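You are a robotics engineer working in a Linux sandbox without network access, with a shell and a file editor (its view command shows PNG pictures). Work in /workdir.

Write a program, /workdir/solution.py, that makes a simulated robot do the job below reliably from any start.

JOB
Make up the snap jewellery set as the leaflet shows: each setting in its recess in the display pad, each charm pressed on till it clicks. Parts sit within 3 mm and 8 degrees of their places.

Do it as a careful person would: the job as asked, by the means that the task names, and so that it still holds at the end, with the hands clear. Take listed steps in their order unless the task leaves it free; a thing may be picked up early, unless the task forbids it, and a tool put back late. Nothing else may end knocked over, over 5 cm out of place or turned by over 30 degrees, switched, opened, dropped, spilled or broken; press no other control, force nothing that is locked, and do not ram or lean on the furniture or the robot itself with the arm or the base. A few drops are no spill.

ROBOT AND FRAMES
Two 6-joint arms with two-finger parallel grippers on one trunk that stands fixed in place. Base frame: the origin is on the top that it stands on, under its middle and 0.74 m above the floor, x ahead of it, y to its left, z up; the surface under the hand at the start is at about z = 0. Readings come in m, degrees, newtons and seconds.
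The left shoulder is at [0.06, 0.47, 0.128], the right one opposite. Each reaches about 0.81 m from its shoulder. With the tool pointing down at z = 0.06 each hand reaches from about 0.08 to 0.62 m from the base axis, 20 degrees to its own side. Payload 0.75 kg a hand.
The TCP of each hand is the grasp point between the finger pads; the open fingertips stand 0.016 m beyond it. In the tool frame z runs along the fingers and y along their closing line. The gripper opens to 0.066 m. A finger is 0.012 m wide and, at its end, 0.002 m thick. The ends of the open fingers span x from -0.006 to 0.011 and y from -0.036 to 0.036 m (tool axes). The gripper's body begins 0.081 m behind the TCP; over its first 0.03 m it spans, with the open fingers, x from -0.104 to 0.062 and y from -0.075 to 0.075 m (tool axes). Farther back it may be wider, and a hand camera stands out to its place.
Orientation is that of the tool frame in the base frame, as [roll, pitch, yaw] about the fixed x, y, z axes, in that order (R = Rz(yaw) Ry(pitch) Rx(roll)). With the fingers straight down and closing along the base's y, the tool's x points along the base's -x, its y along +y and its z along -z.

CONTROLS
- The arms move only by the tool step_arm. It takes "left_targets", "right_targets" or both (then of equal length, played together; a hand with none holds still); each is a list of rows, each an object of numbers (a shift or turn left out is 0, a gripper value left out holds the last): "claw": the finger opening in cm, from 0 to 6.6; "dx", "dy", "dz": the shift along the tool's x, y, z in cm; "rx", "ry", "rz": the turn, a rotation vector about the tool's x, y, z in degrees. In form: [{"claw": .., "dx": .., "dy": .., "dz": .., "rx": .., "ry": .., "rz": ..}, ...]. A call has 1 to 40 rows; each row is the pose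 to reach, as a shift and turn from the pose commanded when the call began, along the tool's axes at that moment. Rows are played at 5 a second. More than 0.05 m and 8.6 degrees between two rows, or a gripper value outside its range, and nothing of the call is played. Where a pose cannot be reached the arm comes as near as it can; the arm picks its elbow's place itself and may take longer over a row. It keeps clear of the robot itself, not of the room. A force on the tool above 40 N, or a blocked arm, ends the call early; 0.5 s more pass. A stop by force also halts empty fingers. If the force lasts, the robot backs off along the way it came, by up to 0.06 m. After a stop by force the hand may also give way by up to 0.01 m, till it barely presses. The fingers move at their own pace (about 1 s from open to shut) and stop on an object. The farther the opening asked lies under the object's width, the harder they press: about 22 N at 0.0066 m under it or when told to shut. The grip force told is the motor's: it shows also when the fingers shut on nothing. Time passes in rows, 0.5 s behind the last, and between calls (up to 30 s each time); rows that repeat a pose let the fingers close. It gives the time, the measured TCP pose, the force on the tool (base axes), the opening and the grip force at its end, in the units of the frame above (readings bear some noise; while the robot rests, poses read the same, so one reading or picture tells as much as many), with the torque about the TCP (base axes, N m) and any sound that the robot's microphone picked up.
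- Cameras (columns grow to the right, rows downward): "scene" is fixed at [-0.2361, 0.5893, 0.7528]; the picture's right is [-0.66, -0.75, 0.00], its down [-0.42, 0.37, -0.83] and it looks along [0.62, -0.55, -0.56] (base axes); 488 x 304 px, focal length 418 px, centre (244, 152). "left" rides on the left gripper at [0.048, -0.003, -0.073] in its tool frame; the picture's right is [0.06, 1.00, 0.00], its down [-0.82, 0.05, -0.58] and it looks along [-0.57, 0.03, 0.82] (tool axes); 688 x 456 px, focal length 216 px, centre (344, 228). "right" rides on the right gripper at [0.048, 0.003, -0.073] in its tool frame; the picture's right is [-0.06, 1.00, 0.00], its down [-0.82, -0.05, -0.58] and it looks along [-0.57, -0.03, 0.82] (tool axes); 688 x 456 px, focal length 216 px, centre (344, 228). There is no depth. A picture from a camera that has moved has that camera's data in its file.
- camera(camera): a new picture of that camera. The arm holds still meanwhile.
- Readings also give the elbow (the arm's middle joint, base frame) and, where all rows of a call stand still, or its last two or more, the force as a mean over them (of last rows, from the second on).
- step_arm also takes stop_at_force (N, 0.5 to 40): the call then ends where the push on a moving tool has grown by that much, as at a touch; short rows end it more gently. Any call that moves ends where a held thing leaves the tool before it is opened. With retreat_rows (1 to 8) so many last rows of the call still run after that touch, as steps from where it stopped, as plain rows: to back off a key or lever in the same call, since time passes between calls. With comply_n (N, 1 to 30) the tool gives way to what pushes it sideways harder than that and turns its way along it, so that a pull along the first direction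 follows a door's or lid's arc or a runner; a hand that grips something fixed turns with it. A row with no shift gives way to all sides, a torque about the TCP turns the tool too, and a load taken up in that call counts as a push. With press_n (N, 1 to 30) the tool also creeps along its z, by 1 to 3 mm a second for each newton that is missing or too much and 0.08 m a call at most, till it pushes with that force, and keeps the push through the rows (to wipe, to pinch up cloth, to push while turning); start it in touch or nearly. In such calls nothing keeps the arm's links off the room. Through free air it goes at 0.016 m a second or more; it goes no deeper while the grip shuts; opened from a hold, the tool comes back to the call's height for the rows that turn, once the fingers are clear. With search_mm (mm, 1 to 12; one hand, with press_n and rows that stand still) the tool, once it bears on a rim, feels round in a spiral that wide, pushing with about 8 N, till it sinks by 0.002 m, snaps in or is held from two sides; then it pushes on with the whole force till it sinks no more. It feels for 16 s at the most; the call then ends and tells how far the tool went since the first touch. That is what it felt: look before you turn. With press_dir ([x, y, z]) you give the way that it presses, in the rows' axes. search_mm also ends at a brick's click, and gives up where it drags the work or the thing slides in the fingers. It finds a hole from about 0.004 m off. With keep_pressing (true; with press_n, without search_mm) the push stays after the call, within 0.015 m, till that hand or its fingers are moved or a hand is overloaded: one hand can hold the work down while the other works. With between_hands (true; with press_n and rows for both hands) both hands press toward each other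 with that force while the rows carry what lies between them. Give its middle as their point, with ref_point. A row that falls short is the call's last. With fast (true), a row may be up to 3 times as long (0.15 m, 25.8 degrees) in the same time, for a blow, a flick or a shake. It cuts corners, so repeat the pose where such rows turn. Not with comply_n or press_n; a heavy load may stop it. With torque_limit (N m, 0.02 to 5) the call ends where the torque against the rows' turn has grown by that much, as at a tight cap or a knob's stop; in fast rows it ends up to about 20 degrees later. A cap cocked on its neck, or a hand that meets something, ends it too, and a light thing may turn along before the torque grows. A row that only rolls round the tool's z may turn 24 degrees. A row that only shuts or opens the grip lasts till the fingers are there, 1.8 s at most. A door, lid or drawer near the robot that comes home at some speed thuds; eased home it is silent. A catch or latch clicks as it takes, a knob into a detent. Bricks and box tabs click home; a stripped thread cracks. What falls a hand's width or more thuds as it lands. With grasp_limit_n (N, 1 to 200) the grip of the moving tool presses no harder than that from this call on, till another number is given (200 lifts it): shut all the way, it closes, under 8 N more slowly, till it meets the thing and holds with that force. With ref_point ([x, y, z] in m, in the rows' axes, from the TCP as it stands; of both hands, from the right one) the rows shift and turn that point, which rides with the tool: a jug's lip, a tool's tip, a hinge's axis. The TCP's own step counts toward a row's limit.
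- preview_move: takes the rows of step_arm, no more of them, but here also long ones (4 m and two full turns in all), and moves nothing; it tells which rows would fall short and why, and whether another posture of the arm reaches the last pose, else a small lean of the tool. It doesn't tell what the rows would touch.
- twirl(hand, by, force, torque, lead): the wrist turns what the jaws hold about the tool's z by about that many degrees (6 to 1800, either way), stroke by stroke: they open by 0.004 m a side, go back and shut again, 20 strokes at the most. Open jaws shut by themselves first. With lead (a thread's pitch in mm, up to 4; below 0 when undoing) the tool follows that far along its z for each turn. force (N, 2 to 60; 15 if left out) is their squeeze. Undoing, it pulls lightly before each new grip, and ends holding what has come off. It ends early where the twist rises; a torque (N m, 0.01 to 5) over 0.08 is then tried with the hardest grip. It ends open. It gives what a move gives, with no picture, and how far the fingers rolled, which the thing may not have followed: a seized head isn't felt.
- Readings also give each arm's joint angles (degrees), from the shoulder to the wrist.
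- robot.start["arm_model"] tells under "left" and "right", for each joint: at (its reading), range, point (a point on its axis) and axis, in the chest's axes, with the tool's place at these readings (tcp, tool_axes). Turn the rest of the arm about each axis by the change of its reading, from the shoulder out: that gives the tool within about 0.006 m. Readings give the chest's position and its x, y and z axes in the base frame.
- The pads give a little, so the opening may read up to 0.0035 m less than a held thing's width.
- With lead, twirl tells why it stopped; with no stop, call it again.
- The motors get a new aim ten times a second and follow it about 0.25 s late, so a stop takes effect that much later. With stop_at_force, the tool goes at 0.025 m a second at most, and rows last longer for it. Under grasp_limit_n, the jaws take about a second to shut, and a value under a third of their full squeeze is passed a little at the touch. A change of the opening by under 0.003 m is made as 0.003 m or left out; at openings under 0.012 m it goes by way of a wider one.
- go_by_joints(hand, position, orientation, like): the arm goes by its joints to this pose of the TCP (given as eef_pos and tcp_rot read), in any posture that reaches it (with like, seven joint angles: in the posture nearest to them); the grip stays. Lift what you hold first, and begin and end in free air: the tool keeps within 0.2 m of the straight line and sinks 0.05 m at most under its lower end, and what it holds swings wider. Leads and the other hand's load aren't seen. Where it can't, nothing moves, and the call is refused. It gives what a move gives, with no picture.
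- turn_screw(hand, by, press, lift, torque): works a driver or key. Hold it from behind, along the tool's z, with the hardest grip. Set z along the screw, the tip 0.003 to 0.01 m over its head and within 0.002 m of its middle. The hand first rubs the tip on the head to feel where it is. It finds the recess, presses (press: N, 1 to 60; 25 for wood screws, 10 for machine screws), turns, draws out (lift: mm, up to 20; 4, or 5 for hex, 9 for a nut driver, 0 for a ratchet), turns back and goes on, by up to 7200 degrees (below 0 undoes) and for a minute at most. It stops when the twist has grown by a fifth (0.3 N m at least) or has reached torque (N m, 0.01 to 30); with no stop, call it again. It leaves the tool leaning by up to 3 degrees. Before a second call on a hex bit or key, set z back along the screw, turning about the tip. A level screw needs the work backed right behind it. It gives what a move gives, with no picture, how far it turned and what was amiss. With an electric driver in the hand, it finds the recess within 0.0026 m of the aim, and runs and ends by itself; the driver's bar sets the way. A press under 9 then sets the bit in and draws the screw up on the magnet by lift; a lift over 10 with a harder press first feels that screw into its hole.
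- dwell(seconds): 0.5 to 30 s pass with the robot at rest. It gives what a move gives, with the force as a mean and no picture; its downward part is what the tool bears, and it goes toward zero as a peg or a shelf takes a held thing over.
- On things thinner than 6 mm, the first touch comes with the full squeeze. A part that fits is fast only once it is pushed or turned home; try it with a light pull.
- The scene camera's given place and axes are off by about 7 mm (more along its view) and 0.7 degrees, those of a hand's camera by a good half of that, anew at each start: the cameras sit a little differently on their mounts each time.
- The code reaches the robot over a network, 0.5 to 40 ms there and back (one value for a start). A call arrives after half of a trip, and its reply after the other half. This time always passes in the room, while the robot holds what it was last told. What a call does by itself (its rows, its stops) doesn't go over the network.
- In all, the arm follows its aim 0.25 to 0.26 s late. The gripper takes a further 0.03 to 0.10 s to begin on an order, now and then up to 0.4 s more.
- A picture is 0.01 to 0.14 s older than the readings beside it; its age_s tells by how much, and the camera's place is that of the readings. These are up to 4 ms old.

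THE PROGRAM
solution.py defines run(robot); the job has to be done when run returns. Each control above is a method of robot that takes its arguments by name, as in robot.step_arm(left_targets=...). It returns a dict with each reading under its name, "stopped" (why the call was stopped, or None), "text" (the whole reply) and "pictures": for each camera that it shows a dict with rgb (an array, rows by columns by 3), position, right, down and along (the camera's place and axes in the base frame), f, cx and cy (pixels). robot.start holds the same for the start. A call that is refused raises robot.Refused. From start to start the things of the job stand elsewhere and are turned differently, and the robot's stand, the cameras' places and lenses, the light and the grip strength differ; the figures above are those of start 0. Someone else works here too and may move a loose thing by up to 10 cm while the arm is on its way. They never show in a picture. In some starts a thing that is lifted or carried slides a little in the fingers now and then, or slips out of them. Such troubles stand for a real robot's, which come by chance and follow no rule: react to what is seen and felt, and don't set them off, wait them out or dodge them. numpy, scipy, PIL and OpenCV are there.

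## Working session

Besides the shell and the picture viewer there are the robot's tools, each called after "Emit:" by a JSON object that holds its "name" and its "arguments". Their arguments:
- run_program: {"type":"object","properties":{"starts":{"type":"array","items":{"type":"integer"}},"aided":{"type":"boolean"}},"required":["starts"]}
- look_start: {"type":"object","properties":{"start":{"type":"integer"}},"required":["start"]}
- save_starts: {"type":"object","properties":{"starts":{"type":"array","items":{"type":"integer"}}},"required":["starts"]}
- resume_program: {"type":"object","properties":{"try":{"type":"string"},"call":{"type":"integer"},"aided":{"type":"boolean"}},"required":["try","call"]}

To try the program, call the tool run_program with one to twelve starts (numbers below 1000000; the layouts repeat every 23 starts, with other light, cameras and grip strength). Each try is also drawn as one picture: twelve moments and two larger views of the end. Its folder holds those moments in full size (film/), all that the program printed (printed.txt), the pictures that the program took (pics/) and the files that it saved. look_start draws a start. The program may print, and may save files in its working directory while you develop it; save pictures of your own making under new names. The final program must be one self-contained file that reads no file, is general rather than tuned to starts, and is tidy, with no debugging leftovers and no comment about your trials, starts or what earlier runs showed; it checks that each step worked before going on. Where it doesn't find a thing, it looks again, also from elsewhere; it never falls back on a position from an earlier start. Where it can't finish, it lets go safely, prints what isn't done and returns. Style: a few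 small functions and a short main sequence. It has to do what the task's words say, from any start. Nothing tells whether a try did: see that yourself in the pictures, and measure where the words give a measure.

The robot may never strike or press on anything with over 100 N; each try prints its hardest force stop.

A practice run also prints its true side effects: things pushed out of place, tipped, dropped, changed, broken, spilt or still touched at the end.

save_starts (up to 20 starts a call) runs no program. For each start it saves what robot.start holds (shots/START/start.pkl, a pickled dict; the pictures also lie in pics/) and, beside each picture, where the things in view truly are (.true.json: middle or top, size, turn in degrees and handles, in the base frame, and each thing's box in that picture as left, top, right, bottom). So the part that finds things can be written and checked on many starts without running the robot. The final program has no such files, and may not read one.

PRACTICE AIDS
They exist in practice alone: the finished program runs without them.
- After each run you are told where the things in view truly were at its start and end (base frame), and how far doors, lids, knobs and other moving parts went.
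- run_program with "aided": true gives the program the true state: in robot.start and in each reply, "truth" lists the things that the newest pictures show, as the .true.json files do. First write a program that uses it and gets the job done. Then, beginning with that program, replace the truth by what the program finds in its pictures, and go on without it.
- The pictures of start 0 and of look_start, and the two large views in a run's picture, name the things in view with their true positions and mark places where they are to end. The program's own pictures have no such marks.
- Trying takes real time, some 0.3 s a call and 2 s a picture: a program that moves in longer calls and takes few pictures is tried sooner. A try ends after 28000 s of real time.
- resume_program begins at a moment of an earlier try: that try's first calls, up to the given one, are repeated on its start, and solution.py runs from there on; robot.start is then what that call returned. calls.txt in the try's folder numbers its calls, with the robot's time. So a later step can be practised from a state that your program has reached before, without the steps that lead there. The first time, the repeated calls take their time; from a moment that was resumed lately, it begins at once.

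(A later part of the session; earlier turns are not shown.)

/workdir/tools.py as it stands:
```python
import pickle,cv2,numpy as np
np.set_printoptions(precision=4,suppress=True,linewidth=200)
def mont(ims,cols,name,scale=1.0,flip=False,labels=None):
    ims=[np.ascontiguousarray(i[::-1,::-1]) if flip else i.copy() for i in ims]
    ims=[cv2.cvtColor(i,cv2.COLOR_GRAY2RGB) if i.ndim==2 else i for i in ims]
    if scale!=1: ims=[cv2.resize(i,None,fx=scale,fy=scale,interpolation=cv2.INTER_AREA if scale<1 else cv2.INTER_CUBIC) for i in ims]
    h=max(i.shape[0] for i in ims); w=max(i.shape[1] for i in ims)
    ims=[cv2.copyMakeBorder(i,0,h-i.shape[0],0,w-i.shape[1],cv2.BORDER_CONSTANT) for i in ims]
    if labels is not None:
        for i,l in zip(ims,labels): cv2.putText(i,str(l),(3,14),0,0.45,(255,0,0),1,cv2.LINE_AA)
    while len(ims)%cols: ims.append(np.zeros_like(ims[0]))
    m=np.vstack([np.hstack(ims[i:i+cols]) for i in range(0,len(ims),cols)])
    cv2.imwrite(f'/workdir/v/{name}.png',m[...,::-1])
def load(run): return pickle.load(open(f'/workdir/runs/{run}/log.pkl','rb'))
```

View /workdir/v/a.png

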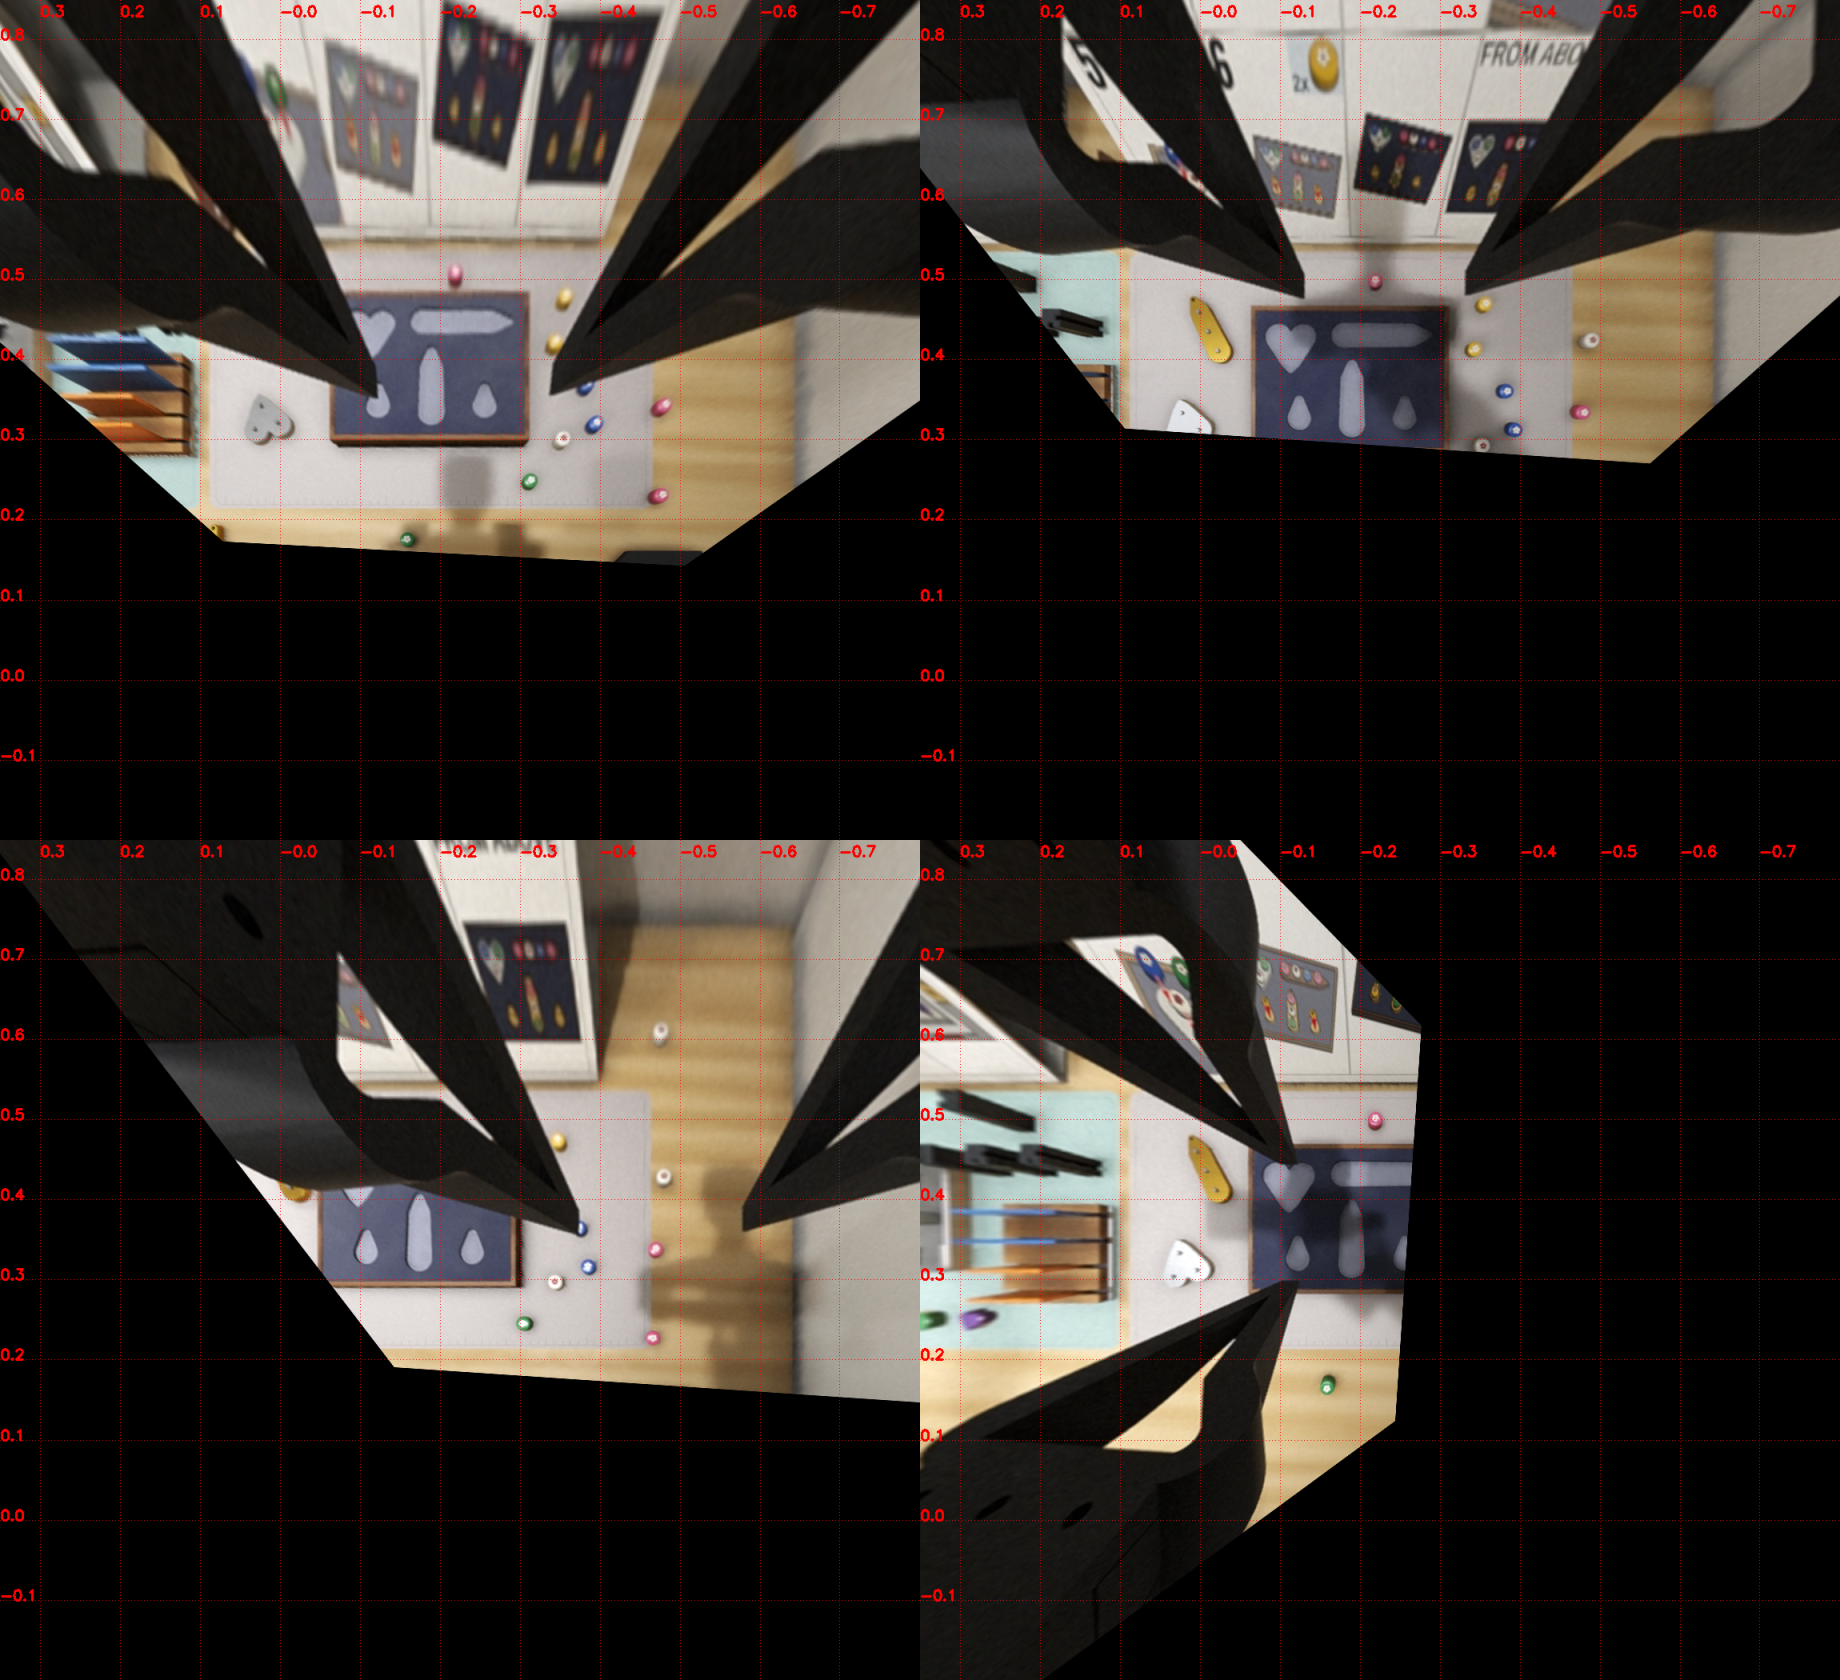

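```bash
cd /workdir && ls -la && ls runs v && cat solution.py && cat e1.py
```

```text
total 115972
drwxr-xr-x  7 agent agent     4096 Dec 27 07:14 .
drwxr-xr-x 22 root  root      4096 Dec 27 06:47 ..
-rw-r--r--  1 agent agent      884 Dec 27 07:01 ba0.pkl
-rw-r--r--  1 agent agent      499 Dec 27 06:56 cams.py
-rw-r--r--  1 agent agent    18149 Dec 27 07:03 e1.pkl
-rw-r--r--  1 agent agent     7175 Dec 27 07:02 e1.py
-rw-r--r--  1 agent agent    14134 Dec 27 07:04 e2.pkl
-rw-r--r--  1 agent agent     1691 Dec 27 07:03 e2.py
-rw-r--r--  1 agent agent     2629 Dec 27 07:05 e3.py
-rw-r--r--  1 agent agent 98846660 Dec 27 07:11 e4.pkl
-rw-r--r--  1 agent agent     1615 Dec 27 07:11 e4.py
-rw-r--r--  1 agent agent     1260 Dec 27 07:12 e5.py
-rw-r--r--  1 agent agent     1645 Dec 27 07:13 e6.py
-rw-r--r--  1 agent agent      499 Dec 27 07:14 e7.py
-rw-r--r--  1 agent agent      866 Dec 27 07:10 f1.py
-rw-r--r--  1 agent agent 19766845 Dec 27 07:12 fing.pkl
-rw-r--r--  1 agent agent      821 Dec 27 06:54 lay.py
-rw-r--r--  1 agent agent      400 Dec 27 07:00 m1.py
-rw-r--r--  1 agent agent      721 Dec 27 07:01 m2.py
-rw-r--r--  1 agent agent     2176 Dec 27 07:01 m3.py
-rw-r--r--  1 agent agent      473 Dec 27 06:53 mont.py
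drwxr-xr-x  2 agent agent     4096 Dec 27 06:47 pics
drwxr-xr-x 12 agent agent     4096 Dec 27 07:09 runs
drwxr-xr-x 28 agent agent     4096 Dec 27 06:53 shots
-rw-r--r--  1 agent agent     2266 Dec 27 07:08 solution.py
drwxr-xr-x  3 agent agent     4096 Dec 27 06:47 start0
-rw-r--r--  1 agent agent      992 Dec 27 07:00 tools.py
drwxr-xr-x  2 agent agent     4096 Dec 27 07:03 v
runs:
002_start1
004_start0
005_start0
005_start17
005_start4
005_start7
006_start0
006_start7
007_start0
007_start7

v:
a.png
b.png
scenes0.png
scenes1.png
scenes2.png
scenes3.png
t005_start0.png
t005_start17.png
t005_start4.png
t005_start7.png
import numpy as np, pickle, time
from scipy.spatial.transform import Rotation as Rot
J6=[0,1,3,4,5,6]
def fk(am,q):
    T=np.eye(4); ax=[];pt=[]
    for k,j in enumerate(J6):
        a=np.array(am['axis'][j]); a/=np.linalg.norm(a); p=np.array(am['point'][j])+[0,0,0.128]
        ax.append(T[:3,:3]@a); pt.append(T[:3,:3]@p+T[:3,3])
        S=np.eye(4); S[:3,:3]=Rot.from_rotvec(a*np.radians(q[k]-am['at'][j])).as_matrix(); S[:3,3]=p-S[:3,:3]@p; T=T@S
    E=np.eye(4); E[:3,:3]=Rot.from_matrix(np.array(am['tool_axes']).T).as_matrix(); E[:3,3]=np.array(am['tcp'])+[0,0,0.128]
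    return T@E,np.array(ax),np.array(pt)
def ik(am,G,q):
    q=np.array(q,float)
    for _ in range(30):
        T,ax,pt=fk(am,q); e=np.r_[G[:3,3]-T[:3,3],Rot.from_matrix(G[:3,:3]@T[:3,:3].T).as_rotvec()]
        q+=np.degrees(np.linalg.solve(np.c_[np.cross(ax,T[:3,3]-pt),ax].T,e))
    return q
def run(robot):
    am=robot.start['arm_model']['right']; log=[('start',None,robot.start,None)]
    for P in ([0.40,-0.19,0.07],):
        r=robot.go_by_joints(hand='right',position=P,orientation=[180,0,180])
        cmd=np.eye(4); cmd[:3,:3]=np.diag([-1.,1,-1]); cmd[:3,3]=P
        q0=ik(am,cmd,np.array(r['right_joint angles'])[J6])
        def send(qs,tag):
            nonlocal cmd
            rows=[]
            for q in qs:
                G=fk(am,q)[0]; D=np.linalg.inv(cmd)@G; v=Rot.from_matrix(D[:3,:3]).as_rotvec(degrees=True)
                rows.append(dict(zip(('dx','dy','dz','rx','ry','rz'),map(float,np.r_[D[:3,3]*100,v]))))
            r=robot.step_arm(right_targets=rows); cmd=G
            log.append((tag,qs[-1],r,None))
        log.append(('go',q0,r,None))
        for k in list(range(1,9))+list(range(7,-9,-1))+list(range(-7,9)):
            send([q0+k*0.2*np.array([1,1,-1,1,1,1])],'tri')
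        for k in range(3): log.append(('dwell',log[-1][1],robot.dwell(seconds=2),None))
        rng=np.random.default_rng(0)
        for k in range(10):
            q=q0+rng.uniform(-1,1,size=6)*1.0
            send([q],'rand'); send([q],'again')
        for k in range(8):
            q=q0+rng.uniform(-1,1,size=6)*1.0
            send([q+a*np.array([1,1,-1,1,1,1]) for a in (1.2,1.2,-1,-1,.8,.8,-.6,-.6,.45,.45,-.3,-.3,.15,0)],'dither')
    pickle.dump(log,open('log.pkl','wb'))
from tools import *
import json
from scipy.spatial.transform import Rotation as Rot
from scipy.optimize import least_squares
F=216.5
def Tp(p):
    T=np.eye(4); T[:3,:3]=Rot.from_matrix(np.array([p['right'],p['down'],p['along']]).T).as_matrix(); T[:3,3]=p['position']; return T
def proj(T,X):
    q=(X-T[:3,3])@T[:3,:3]; return q[...,:2]/q[...,2:]*F+[343.5,227.5]
def nudge(T,d):
    S=T.copy(); S[:3,:3]=Rot.from_rotvec(d[:3]).as_matrix()@T[:3,:3]; S[:3,3]+=d[3:]; return S
def hull(circles,n_arc,n_line):
    """points+normals on the hull of ccw circles"""
    c=np.array(circles,float); n=len(c); ang=[]
    for i in range(n):
        d=c[(i+1)%n]-c[i]; L=np.hypot(*d[:2]); ang.append(np.arctan2(d[1],d[0])-np.arccos((c[i,2]-c[(i+1)%n,2])/L))
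    P=[];N=[]
    for i in range(n):
        a0=ang[i-1]; a1=a0+(ang[i]-a0)%(2*np.pi)
        for t in (np.arange(n_arc[i])+.5)/max(n_arc[i],1):
            a=a0+t*(a1-a0); v=np.array([np.cos(a),np.sin(a)]); P.append(c[i,:2]+c[i,2]*v); N.append(v)
        v=np.array([np.cos(ang[i]),np.sin(ang[i])]); A=c[i,:2]+c[i,2]*v; B=c[(i+1)%n,:2]+c[(i+1)%n,2]*v
        for t in (np.arange(n_line[i])+.5)/max(n_line[i],1): P.append(A+t*(B-A)); N.append(v)
    return np.array(P),np.array(N)
def place(PN,x,y,a):
    R=np.array([[np.cos(a),-np.sin(a)],[np.sin(a),np.cos(a)]]); return PN[0]@R.T+[x,y],PN[1]@R.T
# shapes in mm, +x toward the point
def drop(r,L,rt): return hull([(0,0,r),(L,0,rt)],[16,4],[7,7])
def bar(r,Ls,ws,Lt,rt,nt=3): return hull([(0,0,r),(Ls,-ws+1,1),(Lt,0,rt),(Ls,ws-1,1)],[16,0,nt,0],[20,7,7,20])
def heart(yl,r,L,rt):
    P,N=hull([(0,-yl,r),(L,0,rt),(0,yl,r)],[0,0,0],[12,12,0])
    a=np.radians(np.linspace(72,222,18)); v=np.c_[np.cos(a),np.sin(a)]
    return np.vstack([P,[0,yl]+r*v,([0,yl]+r*v)*[1,-1]]),np.vstack([N,v,v*[1,-1]])
M0=dict(er=14,eL=22,ert=5,e1x=-46,e1y=59,e2x=-46,e2y=-63,pr=15.3,pLs=52,pws=13.3,pLt=70,prt=5,px=-53,py=-2,
 sr=15,sLs=79,sws=14.7,sLt=103,srt=2,sx=50.5,sy=6,hy=14,hr=16,hL=39,hrt=3,hx=48,hyy=70,depth=3.,fW=110.,fH=80.,oW=116.,oH=86.,oz=0.5,iz=0.0)
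def rect(H,W):
    t=(np.arange(30)+.5)/15-1; o=np.ones(30)
    return np.vstack([np.c_[o*H,t*W],np.c_[-o*H,t*W],np.c_[t*H,o*W],np.c_[t*H,-o*W]]),np.repeat([[1,0],[-1,0],[0,1],[0,-1]],30,0)*1.
def model(m,eye):
    rec=[place(drop(m['er'],m['eL'],m['ert']),m['e1x'],m['e1y'],0),place(drop(m['er'],m['eL'],m['ert']),m['e2x'],m['e2y'],0),
     place(bar(m['pr'],m['pLs'],m['pws'],m['pLt'],m['prt']),m['px'],m['py'],0),place(bar(m['sr'],m['sLs'],m['sws'],m['sLt'],m['srt'],1),m['sx'],m['sy'],-np.pi/2),
     place(heart(m['hy'],m['hr'],m['hL'],m['hrt']),m['hx'],m['hyy'],np.pi)]
    P=np.vstack([r[0] for r in rec]);N=np.vstack([r[1] for r in rec])
    vis=((eye[:2]*1000-P)*N).sum(1)<0
    Z=np.where(vis,-m['depth'],0); kind=np.zeros(len(P),int)
    P1,N1=rect(m['fH'],m['fW']); P2,N2=rect(m['oH'],m['oW'])
    v1=((eye[:2]*1000-P1)*N1).sum(1)<0; v2=((eye[:2]*1000-P2)*N2).sum(1)<0
    X=np.c_[np.vstack([P,P1,P2]),np.r_[Z,np.where(v1,m['iz'],m['oz']),np.full(120,m['oz'])]]/1000
    return X,np.c_[np.vstack([N,N1,N2]),np.zeros(len(X))],np.r_[kind,np.ones(120,int),np.where(v2,2,-1)]
def chans(rgb):
    f=cv2.GaussianBlur(rgb.astype(np.float32),(0,0),0.6)
    g=f.mean(2); return g,(f[...,0]-f[...,2]),cv2.GaussianBlur(g,(0,0),2)
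def search(im,uv,n,reach,sign):
    o=np.arange(-reach-1,reach+1.01,0.5); t=np.c_[-n[:,1],n[:,0]]; s=0
    for k in (-1,0,1):
        q=(uv[:,None]+o[None,:,None]*n[:,None]+k*t[:,None]).astype(np.float32)
        s=s+cv2.remap(im,q[...,0],q[...,1],cv2.INTER_CUBIC,borderMode=cv2.BORDER_REPLICATE)/3
    g=(s[:,2:]-s[:,:-2])*sign; o=o[1:-1]
    k=np.argmax(g[:,1:-1]*np.exp(-0.5*(o[1:-1]/reach)**2),1)+1; i=np.arange(len(k))
    a,b,c=g[i,k-1],g[i,k],g[i,k+1]
    d=np.clip((a-c)/np.minimum(2*(a-2*b+c),-1e-6),-1,1)
    return o[k]+d*.5,np.where((b>=a)&(b>=c),b,0)
def measure(ch,mask,T,m,reach):
    X,N,kind=model(m,T[:3,3]); uv=proj(T,X); Tn=np.c_[-N[:,1],N[:,0],N[:,2]]
    t=proj(T,X+Tn*1e-4)-uv; n=np.c_[-t[:,1],t[:,0]]; n/=np.linalg.norm(n,axis=1)[:,None]; n*=np.sign(((proj(T,X+N*1e-4)-uv)*n).sum(1))[:,None]
    d0,s0=search(ch[0],uv,n,reach,-1); d1,s1=search(ch[1],uv,n,reach,1); d2,s2=search(ch[0],uv,n,reach,1)
    d=np.choose(np.maximum(kind,0),[d0,d1,d2]); s=np.choose(np.maximum(kind,0),[s0,s1,s2])
    ui=np.round(uv).astype(int); ok=(ui[:,0]>3)&(ui[:,0]<684)&(ui[:,1]>3)&(ui[:,1]<452)&(kind>=0)&(s>5)&((X-T[:3,3])@T[:3,2]>0.02)
    ok[ok]&=~mask[ui[ok,1],ui[ok,0]]
    return uv+d[:,None]*n,n,ok,X
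def track(ch,mask,T,m,reaches=(12,8,5,3,2)):
    for reach in reaches:
        q,n,ok,X=measure(ch,mask,T,m,reach)
        if ok.sum()<30: return T,None
        s=least_squares(lambda d:np.r_[((proj(nudge(T,d),X[ok])-q[ok])*n[ok]).sum(1),d*[20,20,20,100,100,100]*0.2],np.zeros(6),loss='cauchy',f_scale=reach/6,x_scale=0.01)
        T=nudge(T,s.x)
    return T,(ok.sum(),np.median(np.abs(s.fun)))
def ortho(im,T,z,xs,ys):
    X,Y=np.meshgrid(xs,ys,indexing='ij'); W=np.stack([X,Y,np.full_like(X,z)],-1)
    u=proj(T,W).astype(np.float32); u[(W-T[:3,3])@T[:3,2]<0.01]=-10
    return cv2.remap(im,u[...,0],u[...,1],cv2.INTER_LINEAR)
def fingermask(P):
    g=np.median([p['rgb'].mean(2) for p in P],0); g=np.percentile([p['rgb'].mean(2) for p in P],80,0)
    m=(g<75).astype(np.uint8); m[:150]=0
    return cv2.dilate(cv2.morphologyEx(m,cv2.MORPH_OPEN,np.ones((3,3))),np.ones((9,9)))>0
def coarse(rgb,T,m):
    """search xy+yaw of pad in base frame"""
    res=0.002; xs=np.arange(0.15,0.6,res); ys=np.arange(-0.45,0.05,res)
    f=ortho(rgb,T,0.018,xs,ys).astype(np.float32); blue=np.clip((f[...,2]-f[...,0])/(f.sum(2)+30)*12,-1,1)
    best=(-1e9,)
    for a in np.radians(np.arange(-12,13,2)):
        k=np.full((140,140),0,np.float32)
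        for (H,W,v) in ((100,130,-1),(80,110,1)):
            pts=place((np.array([[H,W],[H,-W],[-H,-W],[-H,W]])/2.,np.zeros((1,2))),70,70,a)[0]
            cv2.fillPoly(k,[np.round(pts[:,::-1]).astype(np.int32)],v)
        r=cv2.filter2D(blue,-1,k,borderType=cv2.BORDER_CONSTANT); i,j=np.unravel_index(r.argmax(),r.shape)
        if r.max()>best[0]: best=(r.max(),xs[i],ys[j],a)
    Pd=np.eye(4); Pd[:3,:3]=Rot.from_euler('z',best[3]).as_matrix(); Pd[:3,3]=[best[1],best[2],0.018]
    return np.linalg.inv(Pd)@T
if __name__=='__main__':
    out={}
    for run in ('005_start0','005_start7','005_start17','005_start4'):
        L=load(run)[1:]; P=[l[3]['pictures']['right'] for l in L]
        mask=fingermask(P[7:]); ims=[]; D=None; out[run]=[]
        for i in [14,0]+list(range(7,14))+list(range(15,28)):
            ch=chans(P[i]['rgb']); cands=[coarse(P[i]['rgb'],Tp(P[i]),M0)]
            if D is not None: cands+=[D[0]@Tp(P[i])@D[1]]
            rs=[track(ch,mask,T,M0) for T in cands]; T,q=max(rs,key=lambda r:r[1][0]/(r[1][1]+.3) if r[1] else 0)
            if D is None:
                Pd=T@np.linalg.inv(Tp(P[i])); D=(Pd,np.eye(4))
            print(run,i,q); out[run].append((i,T,q))
            im=P[i]['rgb'].copy()
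            for u in proj(T,model(M0,T[:3,3])[0]): cv2.circle(im,tuple(int(np.clip(v,-1e4,1e4)) for v in u),1,(255,0,0),-1)
            ims.append(im)
        mont(ims,6,'t'+run,0.48)
    pickle.dump(out,open('e1.pkl','wb'))
```

```bash
cd /workdir && cat e3.py && cat e4.py && cat tools.py && cat lay.py && cat f1.py
```

```text
from e1 import *
m,V=pickle.load(open('e2.pkl','rb'))
J6=[0,1,3,4,5,6]
def fk(am,q):
    T=np.eye(4); ax=[];pt=[]
    for k,j in enumerate(J6):
        a=np.array(am['axis'][j]); a/=np.linalg.norm(a); p=np.array(am['point'][j])+[0,0,0.128]
        ax.append(T[:3,:3]@a); pt.append(T[:3,:3]@p+T[:3,3])
        S=np.eye(4); S[:3,:3]=Rot.from_rotvec(a*np.radians(q[k]-am['at'][j])).as_matrix(); S[:3,3]=p-S[:3,:3]@p; T=T@S
    E=np.eye(4); E[:3,:3]=Rot.from_matrix(np.array(am['tool_axes']).T).as_matrix(); E[:3,3]=np.array(am['tcp'])+[0,0,0.128]
    return T@E,np.array(ax),np.array(pt)
def grav(T,ax,pt):
    ms=[(0.8,(pt[1]+pt[2])/2,1),(0.9,(pt[2]+pt[4])/2,2),(0.9,T[:3,3]-0.12*T[:3,2]-0.01*T[:3,0],5)]
    return np.array([sum(np.cross(c-pt[j],[0,0,-9.8*mm])@ax[j] for mm,c,l in ms if l>=j) for j in range(6)])
if __name__=='__main__':
  for run in ('005_start0','005_start7','005_start17'):
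    L=load(run); am=L[0][2]['arm_model']['right']; L=L[1:]; D=[]
    for r,i,T in V:
        if r!=run: continue
        rd=L[i][2]; q=np.array(rd['right_joint angles'])[J6]; E,ax,pt=fk(am,q)
        qprev=np.array(L[i-1][2]['right_joint angles'])[J6] if i else np.array(am['at'])[J6]
        D.append((i,T,Tp(L[i][3]['pictures']['right']),q,ax,pt,grav(E,ax,pt),np.sign(q-qprev),E[:3,3]-rd['right_eef_pos']))
    print(run,'fk err',np.abs([d[-1] for d in D]).max(0))
    def resid(x,mode):
        Pd=np.eye(4); Pd[:3,:3]=Rot.from_euler('z',x[2]).as_matrix(); Pd[:3,3]=[x[0],x[1],x[3]]; R=[]
        for i,T,C,q,ax,pt,g,sg,_ in D:
            dq=x[4:10]+(mode>=1)*x[16:22]*g+(mode>=2)*x[22:28]*np.tanh(g*10)+(mode>=3)*x[28:34]*sg
            S=np.eye(4)
            for a,p,d in zip(ax,pt,dq):
                U=np.eye(4); U[:3,:3]=Rot.from_rotvec(a*d).as_matrix(); U[:3,3]=p-U[:3,:3]@p; S=S@U
            A=S@C@nudge(np.eye(4),x[10:16]); B=Pd@T
            R.append(np.r_[(B[:3,3]-A[:3,3])*1000,np.degrees(Rot.from_matrix(B[:3,:3]@A[:3,:3].T).as_rotvec())])
        return np.array(R)
    for mode in range(4):
        x0=np.zeros(34); x0[:4]=[.37,-.2,0,.018]
        s=least_squares(lambda x:np.r_[(resid(x,mode)*[1,1,1,4,4,4]).ravel(),x[4:10]*20,x[10:13]*100,x[13:16]*100,x[16:]*20,(x[3]-.018)*1000],x0)
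        R=resid(s.x,mode); x=s.x
        print(mode,'rms',R.std(0).round(2),'pad',x[:4],'off',np.degrees(x[4:10]).round(2),'mnt',np.degrees(x[10:13]).round(2),(x[13:16]*1000).round(1))
        if mode>=1: print('     c',np.degrees(x[16:22]).round(2),'bl',np.degrees(x[22:28]).round(2),'dir',np.degrees(x[28:34]).round(2))
    if run.endswith('t0'):
        for d,r in zip(D,R): print(d[0],d[3].round(0),d[6].round(2),r.round(2))
from e3 import *
def calib(run):
    L=load(run); am=L[0][2]['arm_model']['right']; L=L[1:]
    def pred(x,i):
        q=np.array(L[i][2]['right_joint angles'])[J6]; E,ax,pt=fk(am,q); S=np.eye(4)
        for a,p,d in zip(ax,pt,x[:6]):
            U=np.eye(4); U[:3,:3]=Rot.from_rotvec(a*d).as_matrix(); U[:3,3]=p-U[:3,:3]@p; S=S@U
        return nudge(np.eye(4),x[12:18])@S@Tp(L[i][3]['pictures']['right'])@nudge(np.eye(4),x[6:12])
    Pd=np.eye(4); Pd[:3,3]=[.375,-.188,.018]
    if run.endswith('t4'): Pd[:3,3]=[.27,-.2,.018]
    def resid(x):
        R=[]
        for r,i,T in V:
            if r!=run: continue
            A=pred(x,i); B=Pd@T; R.append(np.r_[(B[:3,3]-A[:3,3])*1000,np.degrees(Rot.from_matrix(B[:3,:3]@A[:3,:3].T).as_rotvec())])
        return np.array(R)
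    s=least_squares(lambda x:np.r_[(resid(x)*[1,1,1,4,4,4]).ravel(),x[:6]*20,x[6:9]*100,x[9:12]*100,x[12:]*30],np.zeros(18))
    print(run,resid(s.x).std(0).round(2),np.degrees(s.x[:9]).round(2),(s.x[9:12]*1000).round(1),np.degrees(s.x[12:15]).round(2),(s.x[15:]*1000).round(1))
    return [pred(s.x,i) for i in range(len(L))],[l[3]['pictures']['right']['rgb'] for l in L]
if __name__=='__main__':
    C={r:calib(r) for r in ('005_start0','005_start7','005_start17')}
    pickle.dump(C,open('e4.pkl','wb'))
    T,I=C['005_start0']
    def o(i,x,y,z,hx=.05,hy=.065): return ortho(I[i],T[i],z,np.arange(x+hx,x-hx,-.00025),np.arange(y+hy,y-hy,-.00025))
    ims=[o(i,.308,-.022,.007) for i in (11,28,29,10)]+[o(i,.382,.059,.007) for i in (29,31,32,30)]+[o(i,.479,.023,.007) for i in (32,30,31)]+[o(29,.237,.069,.007)]
    mont(ims,4,'a',0.95)
import pickle,cv2,numpy as np
np.set_printoptions(precision=4,suppress=True,linewidth=200)
def mont(ims,cols,name,scale=1.0,flip=False,labels=None):
    ims=[np.ascontiguousarray(i[::-1,::-1]) if flip else i.copy() for i in ims]
    ims=[cv2.cvtColor(i,cv2.COLOR_GRAY2RGB) if i.ndim==2 else i for i in ims]
    if scale!=1: ims=[cv2.resize(i,None,fx=scale,fy=scale,interpolation=cv2.INTER_AREA if scale<1 else cv2.INTER_CUBIC) for i in ims]
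    h=max(i.shape[0] for i in ims); w=max(i.shape[1] for i in ims)
    ims=[cv2.copyMakeBorder(i,0,h-i.shape[0],0,w-i.shape[1],cv2.BORDER_CONSTANT) for i in ims]
    if labels is not None:
        for i,l in zip(ims,labels): cv2.putText(i,str(l),(3,14),0,0.45,(255,0,0),1,cv2.LINE_AA)
    while len(ims)%cols: ims.append(np.zeros_like(ims[0]))
    m=np.vstack([np.hstack(ims[i:i+cols]) for i in range(0,len(ims),cols)])
    cv2.imwrite(f'/workdir/v/{name}.png',m[...,::-1])
def load(run): return pickle.load(open(f'/workdir/runs/{run}/log.pkl','rb'))
import pickle,json,numpy as np
for s in range(26):
    d=pickle.load(open(f'shots/{s}/start.pkl','rb'))
    t=json.load(open(f'shots/{s}/pics/000_scene.true.json'))['things']
    names={}
    for f in ('scene','right','left'):
        for x in json.load(open(f'shots/{s}/pics/000_{f}.true.json'))['things']:
            names[(x['name'],tuple(x['centre']))]=x
    am=d['arm_model']
    print(s,len(names),'shR',am['right']['point'][1],'shL',am['left']['point'][1],'chest',d['chest position'],'R',d['right_eef_pos'],'L',d['left_eef_pos'],'f',d['pictures']['right']['f'],d['pictures']['right']['rgb'].shape,d['pictures']['scene']['rgb'].shape)
    print('    ',' '.join(f"{x['name'].split()[0]}({x['centre'][0]:.2f},{x['centre'][1]:.2f}"+(f",{x['yaw']:.0f})" if 'charm' not in x['name'] else ')') for x in names.values()))
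from tools import *
from solution import *
from scipy.optimize import least_squares
import sys
def qest(am,r):
    q0=np.array(r['right_joint angles'])[J6]; R=Rot.from_euler('xyz',r['right_tcp_rot'],degrees=True).as_matrix()
    def f(q):
        T,ax,pt=fk(am,q)
        return np.r_[(q-q0)/.1,(T[:3,3]-r['right_eef_pos'])/1e-4,(pt[2]-r['right_elbow'])/1e-4,Rot.from_matrix(R@T[:3,:3].T).as_rotvec(degrees=True)/.1]
    return least_squares(f,q0).x
for run in sys.argv[1:]:
    L=load(run); am=L[0][2]['arm_model']['right']; q0=L[1][1]
    for i,(tag,q,r,_) in enumerate(L[1:]):
        if run!=sys.argv[1] and tag=='tri' and i%4: continue
        e=(np.array(r['right_eef_pos'])-fk(am,q)[0][:3,3])*1000
        print(tag[:4],'cmd',' '.join(f'{v:5.1f}' for v in q-q0),'| q-cmd',' '.join(f'{v:5.2f}' for v in qest(am,r)-q),'| e',e.round(1),r['right_contact_force'])
```

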